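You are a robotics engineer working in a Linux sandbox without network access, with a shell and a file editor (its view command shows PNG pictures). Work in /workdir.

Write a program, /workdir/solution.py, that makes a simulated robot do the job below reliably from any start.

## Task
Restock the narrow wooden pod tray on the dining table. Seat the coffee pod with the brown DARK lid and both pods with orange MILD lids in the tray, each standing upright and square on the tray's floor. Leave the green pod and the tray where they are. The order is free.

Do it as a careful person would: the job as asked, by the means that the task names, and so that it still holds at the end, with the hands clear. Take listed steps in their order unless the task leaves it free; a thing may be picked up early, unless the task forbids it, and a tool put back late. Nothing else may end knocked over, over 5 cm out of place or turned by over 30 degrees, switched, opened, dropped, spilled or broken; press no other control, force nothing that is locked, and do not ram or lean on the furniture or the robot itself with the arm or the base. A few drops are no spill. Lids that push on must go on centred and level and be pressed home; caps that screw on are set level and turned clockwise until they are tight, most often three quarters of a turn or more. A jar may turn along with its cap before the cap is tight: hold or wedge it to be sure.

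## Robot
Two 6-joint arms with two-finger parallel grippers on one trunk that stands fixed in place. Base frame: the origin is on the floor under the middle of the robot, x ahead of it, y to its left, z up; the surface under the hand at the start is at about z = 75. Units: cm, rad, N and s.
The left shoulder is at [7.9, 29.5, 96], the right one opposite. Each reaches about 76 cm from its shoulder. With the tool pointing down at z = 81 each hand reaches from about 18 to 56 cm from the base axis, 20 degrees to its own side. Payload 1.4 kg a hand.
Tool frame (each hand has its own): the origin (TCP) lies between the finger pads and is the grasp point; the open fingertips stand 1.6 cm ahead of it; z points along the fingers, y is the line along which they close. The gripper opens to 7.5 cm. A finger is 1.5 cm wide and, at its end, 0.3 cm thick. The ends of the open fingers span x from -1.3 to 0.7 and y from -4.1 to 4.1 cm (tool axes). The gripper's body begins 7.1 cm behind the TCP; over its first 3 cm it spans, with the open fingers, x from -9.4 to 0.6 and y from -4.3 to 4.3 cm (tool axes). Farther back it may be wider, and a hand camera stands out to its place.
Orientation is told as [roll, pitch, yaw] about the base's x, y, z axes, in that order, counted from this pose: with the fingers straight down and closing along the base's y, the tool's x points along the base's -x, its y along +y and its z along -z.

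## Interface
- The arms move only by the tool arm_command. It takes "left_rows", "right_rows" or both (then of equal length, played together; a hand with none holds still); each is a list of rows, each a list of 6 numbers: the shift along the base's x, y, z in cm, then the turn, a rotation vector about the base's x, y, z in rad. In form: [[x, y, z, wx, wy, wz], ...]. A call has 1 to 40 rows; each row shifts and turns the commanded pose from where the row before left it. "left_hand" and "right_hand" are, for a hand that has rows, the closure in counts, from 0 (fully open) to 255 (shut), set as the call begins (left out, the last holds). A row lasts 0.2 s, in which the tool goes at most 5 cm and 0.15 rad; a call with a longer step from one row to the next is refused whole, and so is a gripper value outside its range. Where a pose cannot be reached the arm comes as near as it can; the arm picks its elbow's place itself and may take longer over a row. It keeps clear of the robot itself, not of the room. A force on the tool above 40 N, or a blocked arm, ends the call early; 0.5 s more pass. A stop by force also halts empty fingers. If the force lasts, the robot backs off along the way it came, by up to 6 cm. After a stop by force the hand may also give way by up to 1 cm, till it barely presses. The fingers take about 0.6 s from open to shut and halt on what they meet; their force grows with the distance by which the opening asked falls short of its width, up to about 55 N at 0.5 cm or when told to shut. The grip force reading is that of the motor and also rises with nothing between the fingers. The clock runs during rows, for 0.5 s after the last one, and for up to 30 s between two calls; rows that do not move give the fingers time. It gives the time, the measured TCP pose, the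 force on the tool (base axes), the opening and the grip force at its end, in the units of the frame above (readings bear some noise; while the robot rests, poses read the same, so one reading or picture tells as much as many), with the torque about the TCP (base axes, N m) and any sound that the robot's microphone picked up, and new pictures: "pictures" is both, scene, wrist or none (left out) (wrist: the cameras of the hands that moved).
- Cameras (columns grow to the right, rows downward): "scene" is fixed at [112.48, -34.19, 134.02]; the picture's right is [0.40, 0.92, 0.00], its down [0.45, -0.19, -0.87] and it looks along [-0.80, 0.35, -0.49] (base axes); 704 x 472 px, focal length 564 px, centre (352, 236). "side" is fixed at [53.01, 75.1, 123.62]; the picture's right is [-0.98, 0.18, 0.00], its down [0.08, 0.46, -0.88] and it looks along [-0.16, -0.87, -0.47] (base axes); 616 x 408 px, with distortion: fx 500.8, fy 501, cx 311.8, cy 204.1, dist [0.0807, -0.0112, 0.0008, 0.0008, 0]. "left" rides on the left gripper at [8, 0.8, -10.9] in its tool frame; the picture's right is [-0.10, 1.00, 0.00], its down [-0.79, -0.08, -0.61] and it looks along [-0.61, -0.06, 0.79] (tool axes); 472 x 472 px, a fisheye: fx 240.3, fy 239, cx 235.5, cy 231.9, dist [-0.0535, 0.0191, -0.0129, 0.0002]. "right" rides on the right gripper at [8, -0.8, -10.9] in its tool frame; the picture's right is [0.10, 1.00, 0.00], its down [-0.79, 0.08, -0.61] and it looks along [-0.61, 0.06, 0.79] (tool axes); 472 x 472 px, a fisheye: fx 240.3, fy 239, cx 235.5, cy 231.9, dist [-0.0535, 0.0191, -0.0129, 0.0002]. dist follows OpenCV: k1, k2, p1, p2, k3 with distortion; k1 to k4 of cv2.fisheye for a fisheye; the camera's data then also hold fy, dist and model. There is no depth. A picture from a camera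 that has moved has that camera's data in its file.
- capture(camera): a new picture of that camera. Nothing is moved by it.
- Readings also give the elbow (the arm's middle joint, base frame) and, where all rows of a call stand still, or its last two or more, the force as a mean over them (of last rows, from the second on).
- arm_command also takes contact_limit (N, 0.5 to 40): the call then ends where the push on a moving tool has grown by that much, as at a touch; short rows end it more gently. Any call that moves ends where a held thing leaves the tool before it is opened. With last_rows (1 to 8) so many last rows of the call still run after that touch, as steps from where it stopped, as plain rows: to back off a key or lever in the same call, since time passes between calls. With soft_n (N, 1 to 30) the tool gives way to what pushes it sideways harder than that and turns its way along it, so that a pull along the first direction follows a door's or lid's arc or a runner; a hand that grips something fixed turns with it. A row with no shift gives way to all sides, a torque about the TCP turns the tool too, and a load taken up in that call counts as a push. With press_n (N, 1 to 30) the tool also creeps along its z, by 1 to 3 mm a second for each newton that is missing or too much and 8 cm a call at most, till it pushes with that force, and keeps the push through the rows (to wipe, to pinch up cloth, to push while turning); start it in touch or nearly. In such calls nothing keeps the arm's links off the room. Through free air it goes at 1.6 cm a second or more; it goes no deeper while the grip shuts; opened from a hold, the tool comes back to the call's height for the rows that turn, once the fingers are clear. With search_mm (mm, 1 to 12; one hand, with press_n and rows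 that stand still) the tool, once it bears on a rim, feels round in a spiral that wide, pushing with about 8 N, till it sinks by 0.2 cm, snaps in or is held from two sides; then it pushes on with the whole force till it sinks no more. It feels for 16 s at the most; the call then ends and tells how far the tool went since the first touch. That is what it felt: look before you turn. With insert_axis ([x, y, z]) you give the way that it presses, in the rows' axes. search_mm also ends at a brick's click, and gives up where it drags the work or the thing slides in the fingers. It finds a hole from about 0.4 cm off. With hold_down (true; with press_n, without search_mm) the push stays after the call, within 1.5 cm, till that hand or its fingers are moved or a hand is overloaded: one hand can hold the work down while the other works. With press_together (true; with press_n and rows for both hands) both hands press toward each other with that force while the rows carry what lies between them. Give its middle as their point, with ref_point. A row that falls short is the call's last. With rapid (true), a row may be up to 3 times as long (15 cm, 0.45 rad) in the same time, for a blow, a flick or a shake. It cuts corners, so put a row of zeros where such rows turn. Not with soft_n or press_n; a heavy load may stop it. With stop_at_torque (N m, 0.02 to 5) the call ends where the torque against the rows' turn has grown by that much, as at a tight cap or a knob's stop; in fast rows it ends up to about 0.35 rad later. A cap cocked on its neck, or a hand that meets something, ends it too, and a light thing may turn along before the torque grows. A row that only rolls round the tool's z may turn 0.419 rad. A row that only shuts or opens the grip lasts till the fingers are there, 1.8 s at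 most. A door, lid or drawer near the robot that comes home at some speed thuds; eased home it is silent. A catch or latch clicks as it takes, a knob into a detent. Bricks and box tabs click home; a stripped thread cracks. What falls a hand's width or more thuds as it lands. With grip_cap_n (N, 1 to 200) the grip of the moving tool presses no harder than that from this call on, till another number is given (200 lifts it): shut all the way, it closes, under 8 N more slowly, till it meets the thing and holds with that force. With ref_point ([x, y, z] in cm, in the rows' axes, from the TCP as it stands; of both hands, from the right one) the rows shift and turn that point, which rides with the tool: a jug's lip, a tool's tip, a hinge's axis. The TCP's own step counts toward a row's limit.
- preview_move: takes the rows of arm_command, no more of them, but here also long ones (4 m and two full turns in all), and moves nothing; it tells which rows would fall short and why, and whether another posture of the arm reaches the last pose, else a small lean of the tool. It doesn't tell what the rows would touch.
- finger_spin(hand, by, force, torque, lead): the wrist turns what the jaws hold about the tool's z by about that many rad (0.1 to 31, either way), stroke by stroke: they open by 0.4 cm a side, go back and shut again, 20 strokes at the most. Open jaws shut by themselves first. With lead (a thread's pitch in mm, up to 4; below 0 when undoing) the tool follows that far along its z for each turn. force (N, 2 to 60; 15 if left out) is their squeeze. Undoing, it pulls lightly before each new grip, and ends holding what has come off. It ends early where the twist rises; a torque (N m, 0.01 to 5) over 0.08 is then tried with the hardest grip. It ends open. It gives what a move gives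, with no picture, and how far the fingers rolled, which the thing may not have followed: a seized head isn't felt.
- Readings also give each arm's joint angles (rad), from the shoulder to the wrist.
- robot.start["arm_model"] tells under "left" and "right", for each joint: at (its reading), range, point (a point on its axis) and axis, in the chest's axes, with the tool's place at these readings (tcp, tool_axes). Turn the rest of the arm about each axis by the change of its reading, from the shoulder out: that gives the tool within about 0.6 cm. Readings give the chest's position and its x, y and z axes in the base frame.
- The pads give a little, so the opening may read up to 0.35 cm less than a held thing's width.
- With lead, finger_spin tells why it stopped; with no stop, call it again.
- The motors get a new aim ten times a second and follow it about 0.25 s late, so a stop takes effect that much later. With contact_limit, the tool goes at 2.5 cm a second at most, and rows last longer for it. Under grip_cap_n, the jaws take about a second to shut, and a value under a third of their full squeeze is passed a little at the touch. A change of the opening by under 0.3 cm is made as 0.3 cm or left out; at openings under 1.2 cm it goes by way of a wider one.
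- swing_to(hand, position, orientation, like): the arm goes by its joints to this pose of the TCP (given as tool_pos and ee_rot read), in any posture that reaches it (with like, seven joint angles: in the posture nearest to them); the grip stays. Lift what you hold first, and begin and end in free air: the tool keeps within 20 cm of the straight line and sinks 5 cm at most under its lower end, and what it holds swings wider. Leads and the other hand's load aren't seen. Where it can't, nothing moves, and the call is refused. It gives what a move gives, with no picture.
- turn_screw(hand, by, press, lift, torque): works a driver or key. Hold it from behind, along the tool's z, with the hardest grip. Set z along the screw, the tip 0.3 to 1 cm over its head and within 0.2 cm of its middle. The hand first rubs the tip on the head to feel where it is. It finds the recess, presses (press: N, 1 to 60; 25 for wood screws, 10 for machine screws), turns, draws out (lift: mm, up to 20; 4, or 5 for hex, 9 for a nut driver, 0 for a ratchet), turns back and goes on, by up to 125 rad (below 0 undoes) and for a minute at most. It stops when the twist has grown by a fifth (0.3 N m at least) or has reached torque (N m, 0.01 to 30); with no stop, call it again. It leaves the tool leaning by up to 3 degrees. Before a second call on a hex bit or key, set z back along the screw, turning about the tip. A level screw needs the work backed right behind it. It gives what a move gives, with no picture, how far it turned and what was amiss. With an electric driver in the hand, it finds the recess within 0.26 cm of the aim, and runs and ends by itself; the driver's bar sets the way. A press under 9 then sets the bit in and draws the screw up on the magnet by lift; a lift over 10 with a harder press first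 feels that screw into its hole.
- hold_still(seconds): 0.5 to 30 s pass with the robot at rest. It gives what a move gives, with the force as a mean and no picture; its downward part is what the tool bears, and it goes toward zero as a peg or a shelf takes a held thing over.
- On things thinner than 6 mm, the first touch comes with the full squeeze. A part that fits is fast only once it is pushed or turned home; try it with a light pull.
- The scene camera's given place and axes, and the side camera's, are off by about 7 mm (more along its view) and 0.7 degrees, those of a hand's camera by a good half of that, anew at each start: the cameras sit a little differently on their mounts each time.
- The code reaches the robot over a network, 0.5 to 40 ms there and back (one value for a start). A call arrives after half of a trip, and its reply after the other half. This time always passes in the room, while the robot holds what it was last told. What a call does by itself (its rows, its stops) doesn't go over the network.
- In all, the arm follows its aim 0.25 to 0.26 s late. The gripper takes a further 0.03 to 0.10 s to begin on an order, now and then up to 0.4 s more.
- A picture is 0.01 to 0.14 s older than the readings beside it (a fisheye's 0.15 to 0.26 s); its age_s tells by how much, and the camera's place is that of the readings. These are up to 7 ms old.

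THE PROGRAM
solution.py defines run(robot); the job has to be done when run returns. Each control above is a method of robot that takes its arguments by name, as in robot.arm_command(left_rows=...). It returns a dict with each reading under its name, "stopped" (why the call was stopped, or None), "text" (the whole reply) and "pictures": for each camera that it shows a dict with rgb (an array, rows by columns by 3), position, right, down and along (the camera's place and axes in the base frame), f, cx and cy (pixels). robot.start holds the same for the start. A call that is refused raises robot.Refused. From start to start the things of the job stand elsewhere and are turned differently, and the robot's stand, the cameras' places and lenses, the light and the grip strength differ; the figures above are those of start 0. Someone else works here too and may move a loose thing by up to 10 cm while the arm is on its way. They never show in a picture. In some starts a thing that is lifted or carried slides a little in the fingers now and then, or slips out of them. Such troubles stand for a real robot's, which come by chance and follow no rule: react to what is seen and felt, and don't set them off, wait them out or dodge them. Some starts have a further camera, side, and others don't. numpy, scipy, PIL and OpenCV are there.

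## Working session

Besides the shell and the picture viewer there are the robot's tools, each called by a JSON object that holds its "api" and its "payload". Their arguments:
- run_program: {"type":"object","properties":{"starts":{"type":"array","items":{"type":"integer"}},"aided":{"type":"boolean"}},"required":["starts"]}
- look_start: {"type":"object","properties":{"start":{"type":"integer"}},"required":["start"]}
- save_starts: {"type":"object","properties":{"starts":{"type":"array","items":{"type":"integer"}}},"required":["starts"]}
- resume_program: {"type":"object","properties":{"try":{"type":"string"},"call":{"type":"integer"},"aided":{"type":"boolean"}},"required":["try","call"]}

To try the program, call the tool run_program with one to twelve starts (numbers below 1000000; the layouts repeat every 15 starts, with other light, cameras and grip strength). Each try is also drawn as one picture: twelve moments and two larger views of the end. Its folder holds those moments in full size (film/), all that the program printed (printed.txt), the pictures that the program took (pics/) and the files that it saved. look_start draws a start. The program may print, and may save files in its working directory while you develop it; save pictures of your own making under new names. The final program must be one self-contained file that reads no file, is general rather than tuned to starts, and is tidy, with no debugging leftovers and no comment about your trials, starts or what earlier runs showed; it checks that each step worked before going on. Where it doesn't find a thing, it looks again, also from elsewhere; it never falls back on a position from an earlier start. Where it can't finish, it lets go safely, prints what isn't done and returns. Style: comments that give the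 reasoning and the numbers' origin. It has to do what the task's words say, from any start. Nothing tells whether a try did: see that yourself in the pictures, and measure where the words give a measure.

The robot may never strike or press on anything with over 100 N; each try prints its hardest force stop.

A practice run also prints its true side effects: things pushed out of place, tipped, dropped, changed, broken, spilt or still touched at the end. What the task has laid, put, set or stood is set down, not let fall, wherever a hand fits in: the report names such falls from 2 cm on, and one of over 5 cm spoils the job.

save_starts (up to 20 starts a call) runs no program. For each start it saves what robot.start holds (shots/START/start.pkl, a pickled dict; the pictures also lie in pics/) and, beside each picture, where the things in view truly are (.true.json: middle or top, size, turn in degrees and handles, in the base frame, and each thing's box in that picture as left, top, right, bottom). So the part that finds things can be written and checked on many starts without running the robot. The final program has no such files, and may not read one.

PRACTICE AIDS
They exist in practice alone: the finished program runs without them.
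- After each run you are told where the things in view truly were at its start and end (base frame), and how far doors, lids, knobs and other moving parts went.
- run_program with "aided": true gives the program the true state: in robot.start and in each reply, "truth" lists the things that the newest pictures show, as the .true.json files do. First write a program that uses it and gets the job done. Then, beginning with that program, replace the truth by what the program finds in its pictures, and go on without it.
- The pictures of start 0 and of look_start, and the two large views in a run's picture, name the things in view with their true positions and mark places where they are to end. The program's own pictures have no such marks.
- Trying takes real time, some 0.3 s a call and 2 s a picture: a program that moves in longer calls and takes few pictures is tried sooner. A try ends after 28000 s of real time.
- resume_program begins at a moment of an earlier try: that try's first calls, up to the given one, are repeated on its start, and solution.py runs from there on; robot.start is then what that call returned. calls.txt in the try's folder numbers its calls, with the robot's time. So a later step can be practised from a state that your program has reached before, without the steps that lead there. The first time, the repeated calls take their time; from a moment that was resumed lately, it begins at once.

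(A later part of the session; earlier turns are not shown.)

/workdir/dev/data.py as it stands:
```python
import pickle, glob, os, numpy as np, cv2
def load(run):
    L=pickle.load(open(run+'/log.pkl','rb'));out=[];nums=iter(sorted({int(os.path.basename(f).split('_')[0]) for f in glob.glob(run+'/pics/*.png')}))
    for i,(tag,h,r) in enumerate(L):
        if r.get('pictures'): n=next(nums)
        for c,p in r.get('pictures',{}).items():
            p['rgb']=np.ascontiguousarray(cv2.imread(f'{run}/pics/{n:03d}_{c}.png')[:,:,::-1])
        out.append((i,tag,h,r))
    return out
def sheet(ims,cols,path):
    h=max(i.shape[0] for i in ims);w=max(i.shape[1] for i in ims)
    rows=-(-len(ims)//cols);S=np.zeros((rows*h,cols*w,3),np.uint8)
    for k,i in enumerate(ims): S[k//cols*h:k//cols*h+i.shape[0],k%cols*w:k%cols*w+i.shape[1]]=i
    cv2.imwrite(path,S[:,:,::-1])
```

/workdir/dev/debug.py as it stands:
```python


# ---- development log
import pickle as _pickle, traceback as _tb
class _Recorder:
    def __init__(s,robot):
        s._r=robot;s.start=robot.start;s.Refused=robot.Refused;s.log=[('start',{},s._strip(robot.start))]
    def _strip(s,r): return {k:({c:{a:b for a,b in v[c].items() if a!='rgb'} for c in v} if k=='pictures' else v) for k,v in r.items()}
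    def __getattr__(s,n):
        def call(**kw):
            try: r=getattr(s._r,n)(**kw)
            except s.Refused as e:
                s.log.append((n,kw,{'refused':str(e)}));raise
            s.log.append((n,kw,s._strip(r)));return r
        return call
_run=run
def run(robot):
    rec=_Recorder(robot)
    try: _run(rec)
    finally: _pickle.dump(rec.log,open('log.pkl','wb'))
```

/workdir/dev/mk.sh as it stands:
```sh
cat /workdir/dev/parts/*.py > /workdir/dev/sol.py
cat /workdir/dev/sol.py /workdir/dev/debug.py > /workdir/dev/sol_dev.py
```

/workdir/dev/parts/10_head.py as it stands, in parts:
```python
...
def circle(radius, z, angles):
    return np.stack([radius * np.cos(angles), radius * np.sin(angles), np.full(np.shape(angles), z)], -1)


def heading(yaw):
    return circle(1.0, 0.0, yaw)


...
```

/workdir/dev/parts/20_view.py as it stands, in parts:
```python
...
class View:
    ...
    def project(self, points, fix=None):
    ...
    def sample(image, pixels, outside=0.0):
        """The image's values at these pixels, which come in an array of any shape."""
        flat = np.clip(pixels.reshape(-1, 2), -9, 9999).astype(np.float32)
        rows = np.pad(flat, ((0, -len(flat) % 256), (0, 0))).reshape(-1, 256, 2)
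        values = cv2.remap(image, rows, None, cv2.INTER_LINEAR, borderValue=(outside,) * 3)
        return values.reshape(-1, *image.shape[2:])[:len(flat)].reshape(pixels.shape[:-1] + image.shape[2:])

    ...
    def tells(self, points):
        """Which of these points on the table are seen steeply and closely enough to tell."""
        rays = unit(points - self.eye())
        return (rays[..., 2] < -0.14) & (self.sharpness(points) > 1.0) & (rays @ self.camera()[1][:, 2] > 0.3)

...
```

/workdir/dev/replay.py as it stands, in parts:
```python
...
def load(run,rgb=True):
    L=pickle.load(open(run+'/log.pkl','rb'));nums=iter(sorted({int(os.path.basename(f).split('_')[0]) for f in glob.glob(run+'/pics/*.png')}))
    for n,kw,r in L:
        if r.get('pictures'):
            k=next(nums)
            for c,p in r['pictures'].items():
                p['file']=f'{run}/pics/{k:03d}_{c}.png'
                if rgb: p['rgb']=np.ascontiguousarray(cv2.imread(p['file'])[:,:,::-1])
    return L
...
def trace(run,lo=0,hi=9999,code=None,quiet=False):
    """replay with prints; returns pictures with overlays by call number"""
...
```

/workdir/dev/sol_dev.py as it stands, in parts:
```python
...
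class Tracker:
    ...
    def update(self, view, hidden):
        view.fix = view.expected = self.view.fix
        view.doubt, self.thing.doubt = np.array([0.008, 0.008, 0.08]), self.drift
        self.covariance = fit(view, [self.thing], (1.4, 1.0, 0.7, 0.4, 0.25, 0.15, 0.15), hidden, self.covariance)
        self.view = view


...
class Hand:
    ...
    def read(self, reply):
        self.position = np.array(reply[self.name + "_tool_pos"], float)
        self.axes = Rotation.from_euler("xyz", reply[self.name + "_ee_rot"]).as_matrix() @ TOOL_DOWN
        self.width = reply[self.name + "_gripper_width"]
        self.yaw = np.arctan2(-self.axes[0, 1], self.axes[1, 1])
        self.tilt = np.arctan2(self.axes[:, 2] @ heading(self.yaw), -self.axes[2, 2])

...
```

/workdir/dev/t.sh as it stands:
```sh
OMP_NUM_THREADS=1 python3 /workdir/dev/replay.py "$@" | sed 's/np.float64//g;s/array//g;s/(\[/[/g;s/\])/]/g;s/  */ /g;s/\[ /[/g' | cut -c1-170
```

{"api": "run_program", "payload": {"starts": [30,31,33,39], "aided": true}}

```text
start 30: the program ran to its end; ended at 754 s after 500 calls; force stops 0; side effects: pod on the floor; picture: runs/013_start30/film.png
truly, at the start (base frame, cm): dark coffee pod middle [39.2, -18.3, 77.3], turned -20.0 degrees; pod tray top [44.9, 2.5, 75.5], turned -26.0 degrees; mild coffee pod middle [41.5, 21.5, 77.3], turned -37.0 degrees; mild coffee pod middle [62.9, 27.3, 77.3], turned 20.0 degrees; pod tray middle [44.9, 2.5, 76.0], turned -26.0 degrees; decaf coffee pod middle [60.0, -11.8, 77.3], turned 90.0 degrees
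truly, at the end (base frame, cm): dark coffee pod middle [37.9, 6.1, 77.8], turned 24.0 degrees; pod tray top [44.9, 2.5, 75.5], turned -26.0 degrees; mild coffee pod middle [44.9, 2.5, 77.8], turned -60.0 degrees; mild coffee pod middle [-21.4, 50.6, 2.3], turned -35.0 degrees; decaf coffee pod middle [60.0, -11.8, 77.3], turned 90.0 degrees; pod tray middle [44.9, 2.5, 76.0], turned -26.0 degrees
Setback: the pod has moved
dropped: {}
Setback: the pod slipped out
dropped: {(46.8, 28.3, 77.0): 82}
Setback: the pod slipped out
Setback: the tray has moved
Setback: the tray has moved
Setback: the tray has moved
Not done: 2 of the three pods were seen standing in the tray.

start 31: the program ran to its end; ended at 549 s after 408 calls; force stops 0; side effects: none; picture: runs/013_start31/film.png
truly, at the start (base frame, cm): dark coffee pod middle [35.0, -27.9, 77.3], turned 159.0 degrees; pod tray top [44.7, 2.8, 75.5], turned -83.0 degrees; mild coffee pod middle [35.3, 16.8, 77.3], turned 88.0 degrees; mild coffee pod middle [55.7, 13.4, 77.3], turned -61.0 degrees; decaf coffee pod middle [46.7, -18.0, 77.3], turned 90.0 degrees; pod tray middle [44.7, 2.8, 76.0], turned -83.0 degrees
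truly, at the end (base frame, cm): dark coffee pod middle [45.3, -5.4, 77.8], turned -179.0 degrees; pod tray top [44.7, 2.8, 75.5], turned -83.0 degrees; mild coffee pod middle [43.6, 10.4, 77.8], turned 81.0 degrees; mild coffee pod middle [44.8, 2.8, 77.8], turned -6.0 degrees; decaf coffee pod middle [46.7, -18.0, 77.3], turned 90.0 degrees; pod tray middle [44.7, 2.8, 76.0], turned -83.0 degrees
dropped: {(37.8, -29.8, 77.0): 82}
Setback: the pod slipped out
dropped: {(40.7, 27.9, 77.0): 82}
Setback: the pod slipped out
Setback: the place for the pod is not in sight
Done: all three pods stand in the tray.

start 33: the program ran to its end; ended at 449 s after 323 calls; force stops 0; side effects: none; picture: runs/013_start33/film.png
truly, at the start (base frame, cm): dark coffee pod middle [32.2, -23.2, 77.3], turned -86.0 degrees; pod tray top [44.1, -2.2, 75.5], turned 157.0 degrees; mild coffee pod middle [42.3, 23.0, 77.3], turned 14.0 degrees; mild coffee pod middle [44.3, 9.7, 77.3], turned -85.0 degrees; decaf coffee pod middle [45.1, -18.0, 77.3], turned 90.0 degrees; pod tray middle [44.1, -2.2, 76.0], turned 157.0 degrees
truly, at the end (base frame, cm): dark coffee pod middle [51.8, -5.2, 77.8], turned -71.0 degrees; pod tray top [44.1, -2.2, 75.5], turned 157.0 degrees; mild coffee pod middle [36.9, 0.9, 77.8], turned -102.0 degrees; mild coffee pod middle [44.2, -2.3, 77.8], turned -107.0 degrees; decaf coffee pod middle [45.1, -18.0, 77.3], turned 90.0 degrees; pod tray middle [44.1, -2.2, 76.0], turned 157.0 degrees
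dropped: {(42.2, 22.9, 77.0): 82}
Setback: the pod slipped out
dropped: {}
Setback: the pod slipped out
Done: all three pods stand in the tray.

start 39: the program ran to its end; ended at 730 s after 467 calls; force stops 0; side effects: none; picture: runs/013_start39/film.png
truly, at the start (base frame, cm): dark coffee pod middle [41.2, -26.7, 77.3], turned -87.0 degrees; pod tray top [59.6, -3.5, 75.5], turned 76.0 degrees; mild coffee pod middle [35.5, -4.2, 77.3], turned -168.0 degrees; mild coffee pod middle [47.5, 14.8, 77.3], turned -179.0 degrees; pod tray middle [59.6, -3.5, 76.0], turned 76.0 degrees; decaf coffee pod middle [55.0, -29.9, 77.3], turned 90.0 degrees
truly, at the end (base frame, cm): dark coffee pod middle [57.8, -11.0, 77.8], turned -72.0 degrees; pod tray top [59.6, -3.5, 75.5], turned 76.0 degrees; mild coffee pod middle [59.6, -3.4, 77.8], turned 147.0 degrees; mild coffee pod middle [61.5, 4.1, 77.8], turned 128.0 degrees; decaf coffee pod middle [55.0, -29.9, 77.3], turned 90.0 degrees
dropped: {(50.2, 15.1, 77.0): 82}
Setback: the pod slipped out
dropped: {(37.6, -4.3, 77.0): 82}
Setback: the pod slipped out
Done: all three pods stand in the tray.
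```

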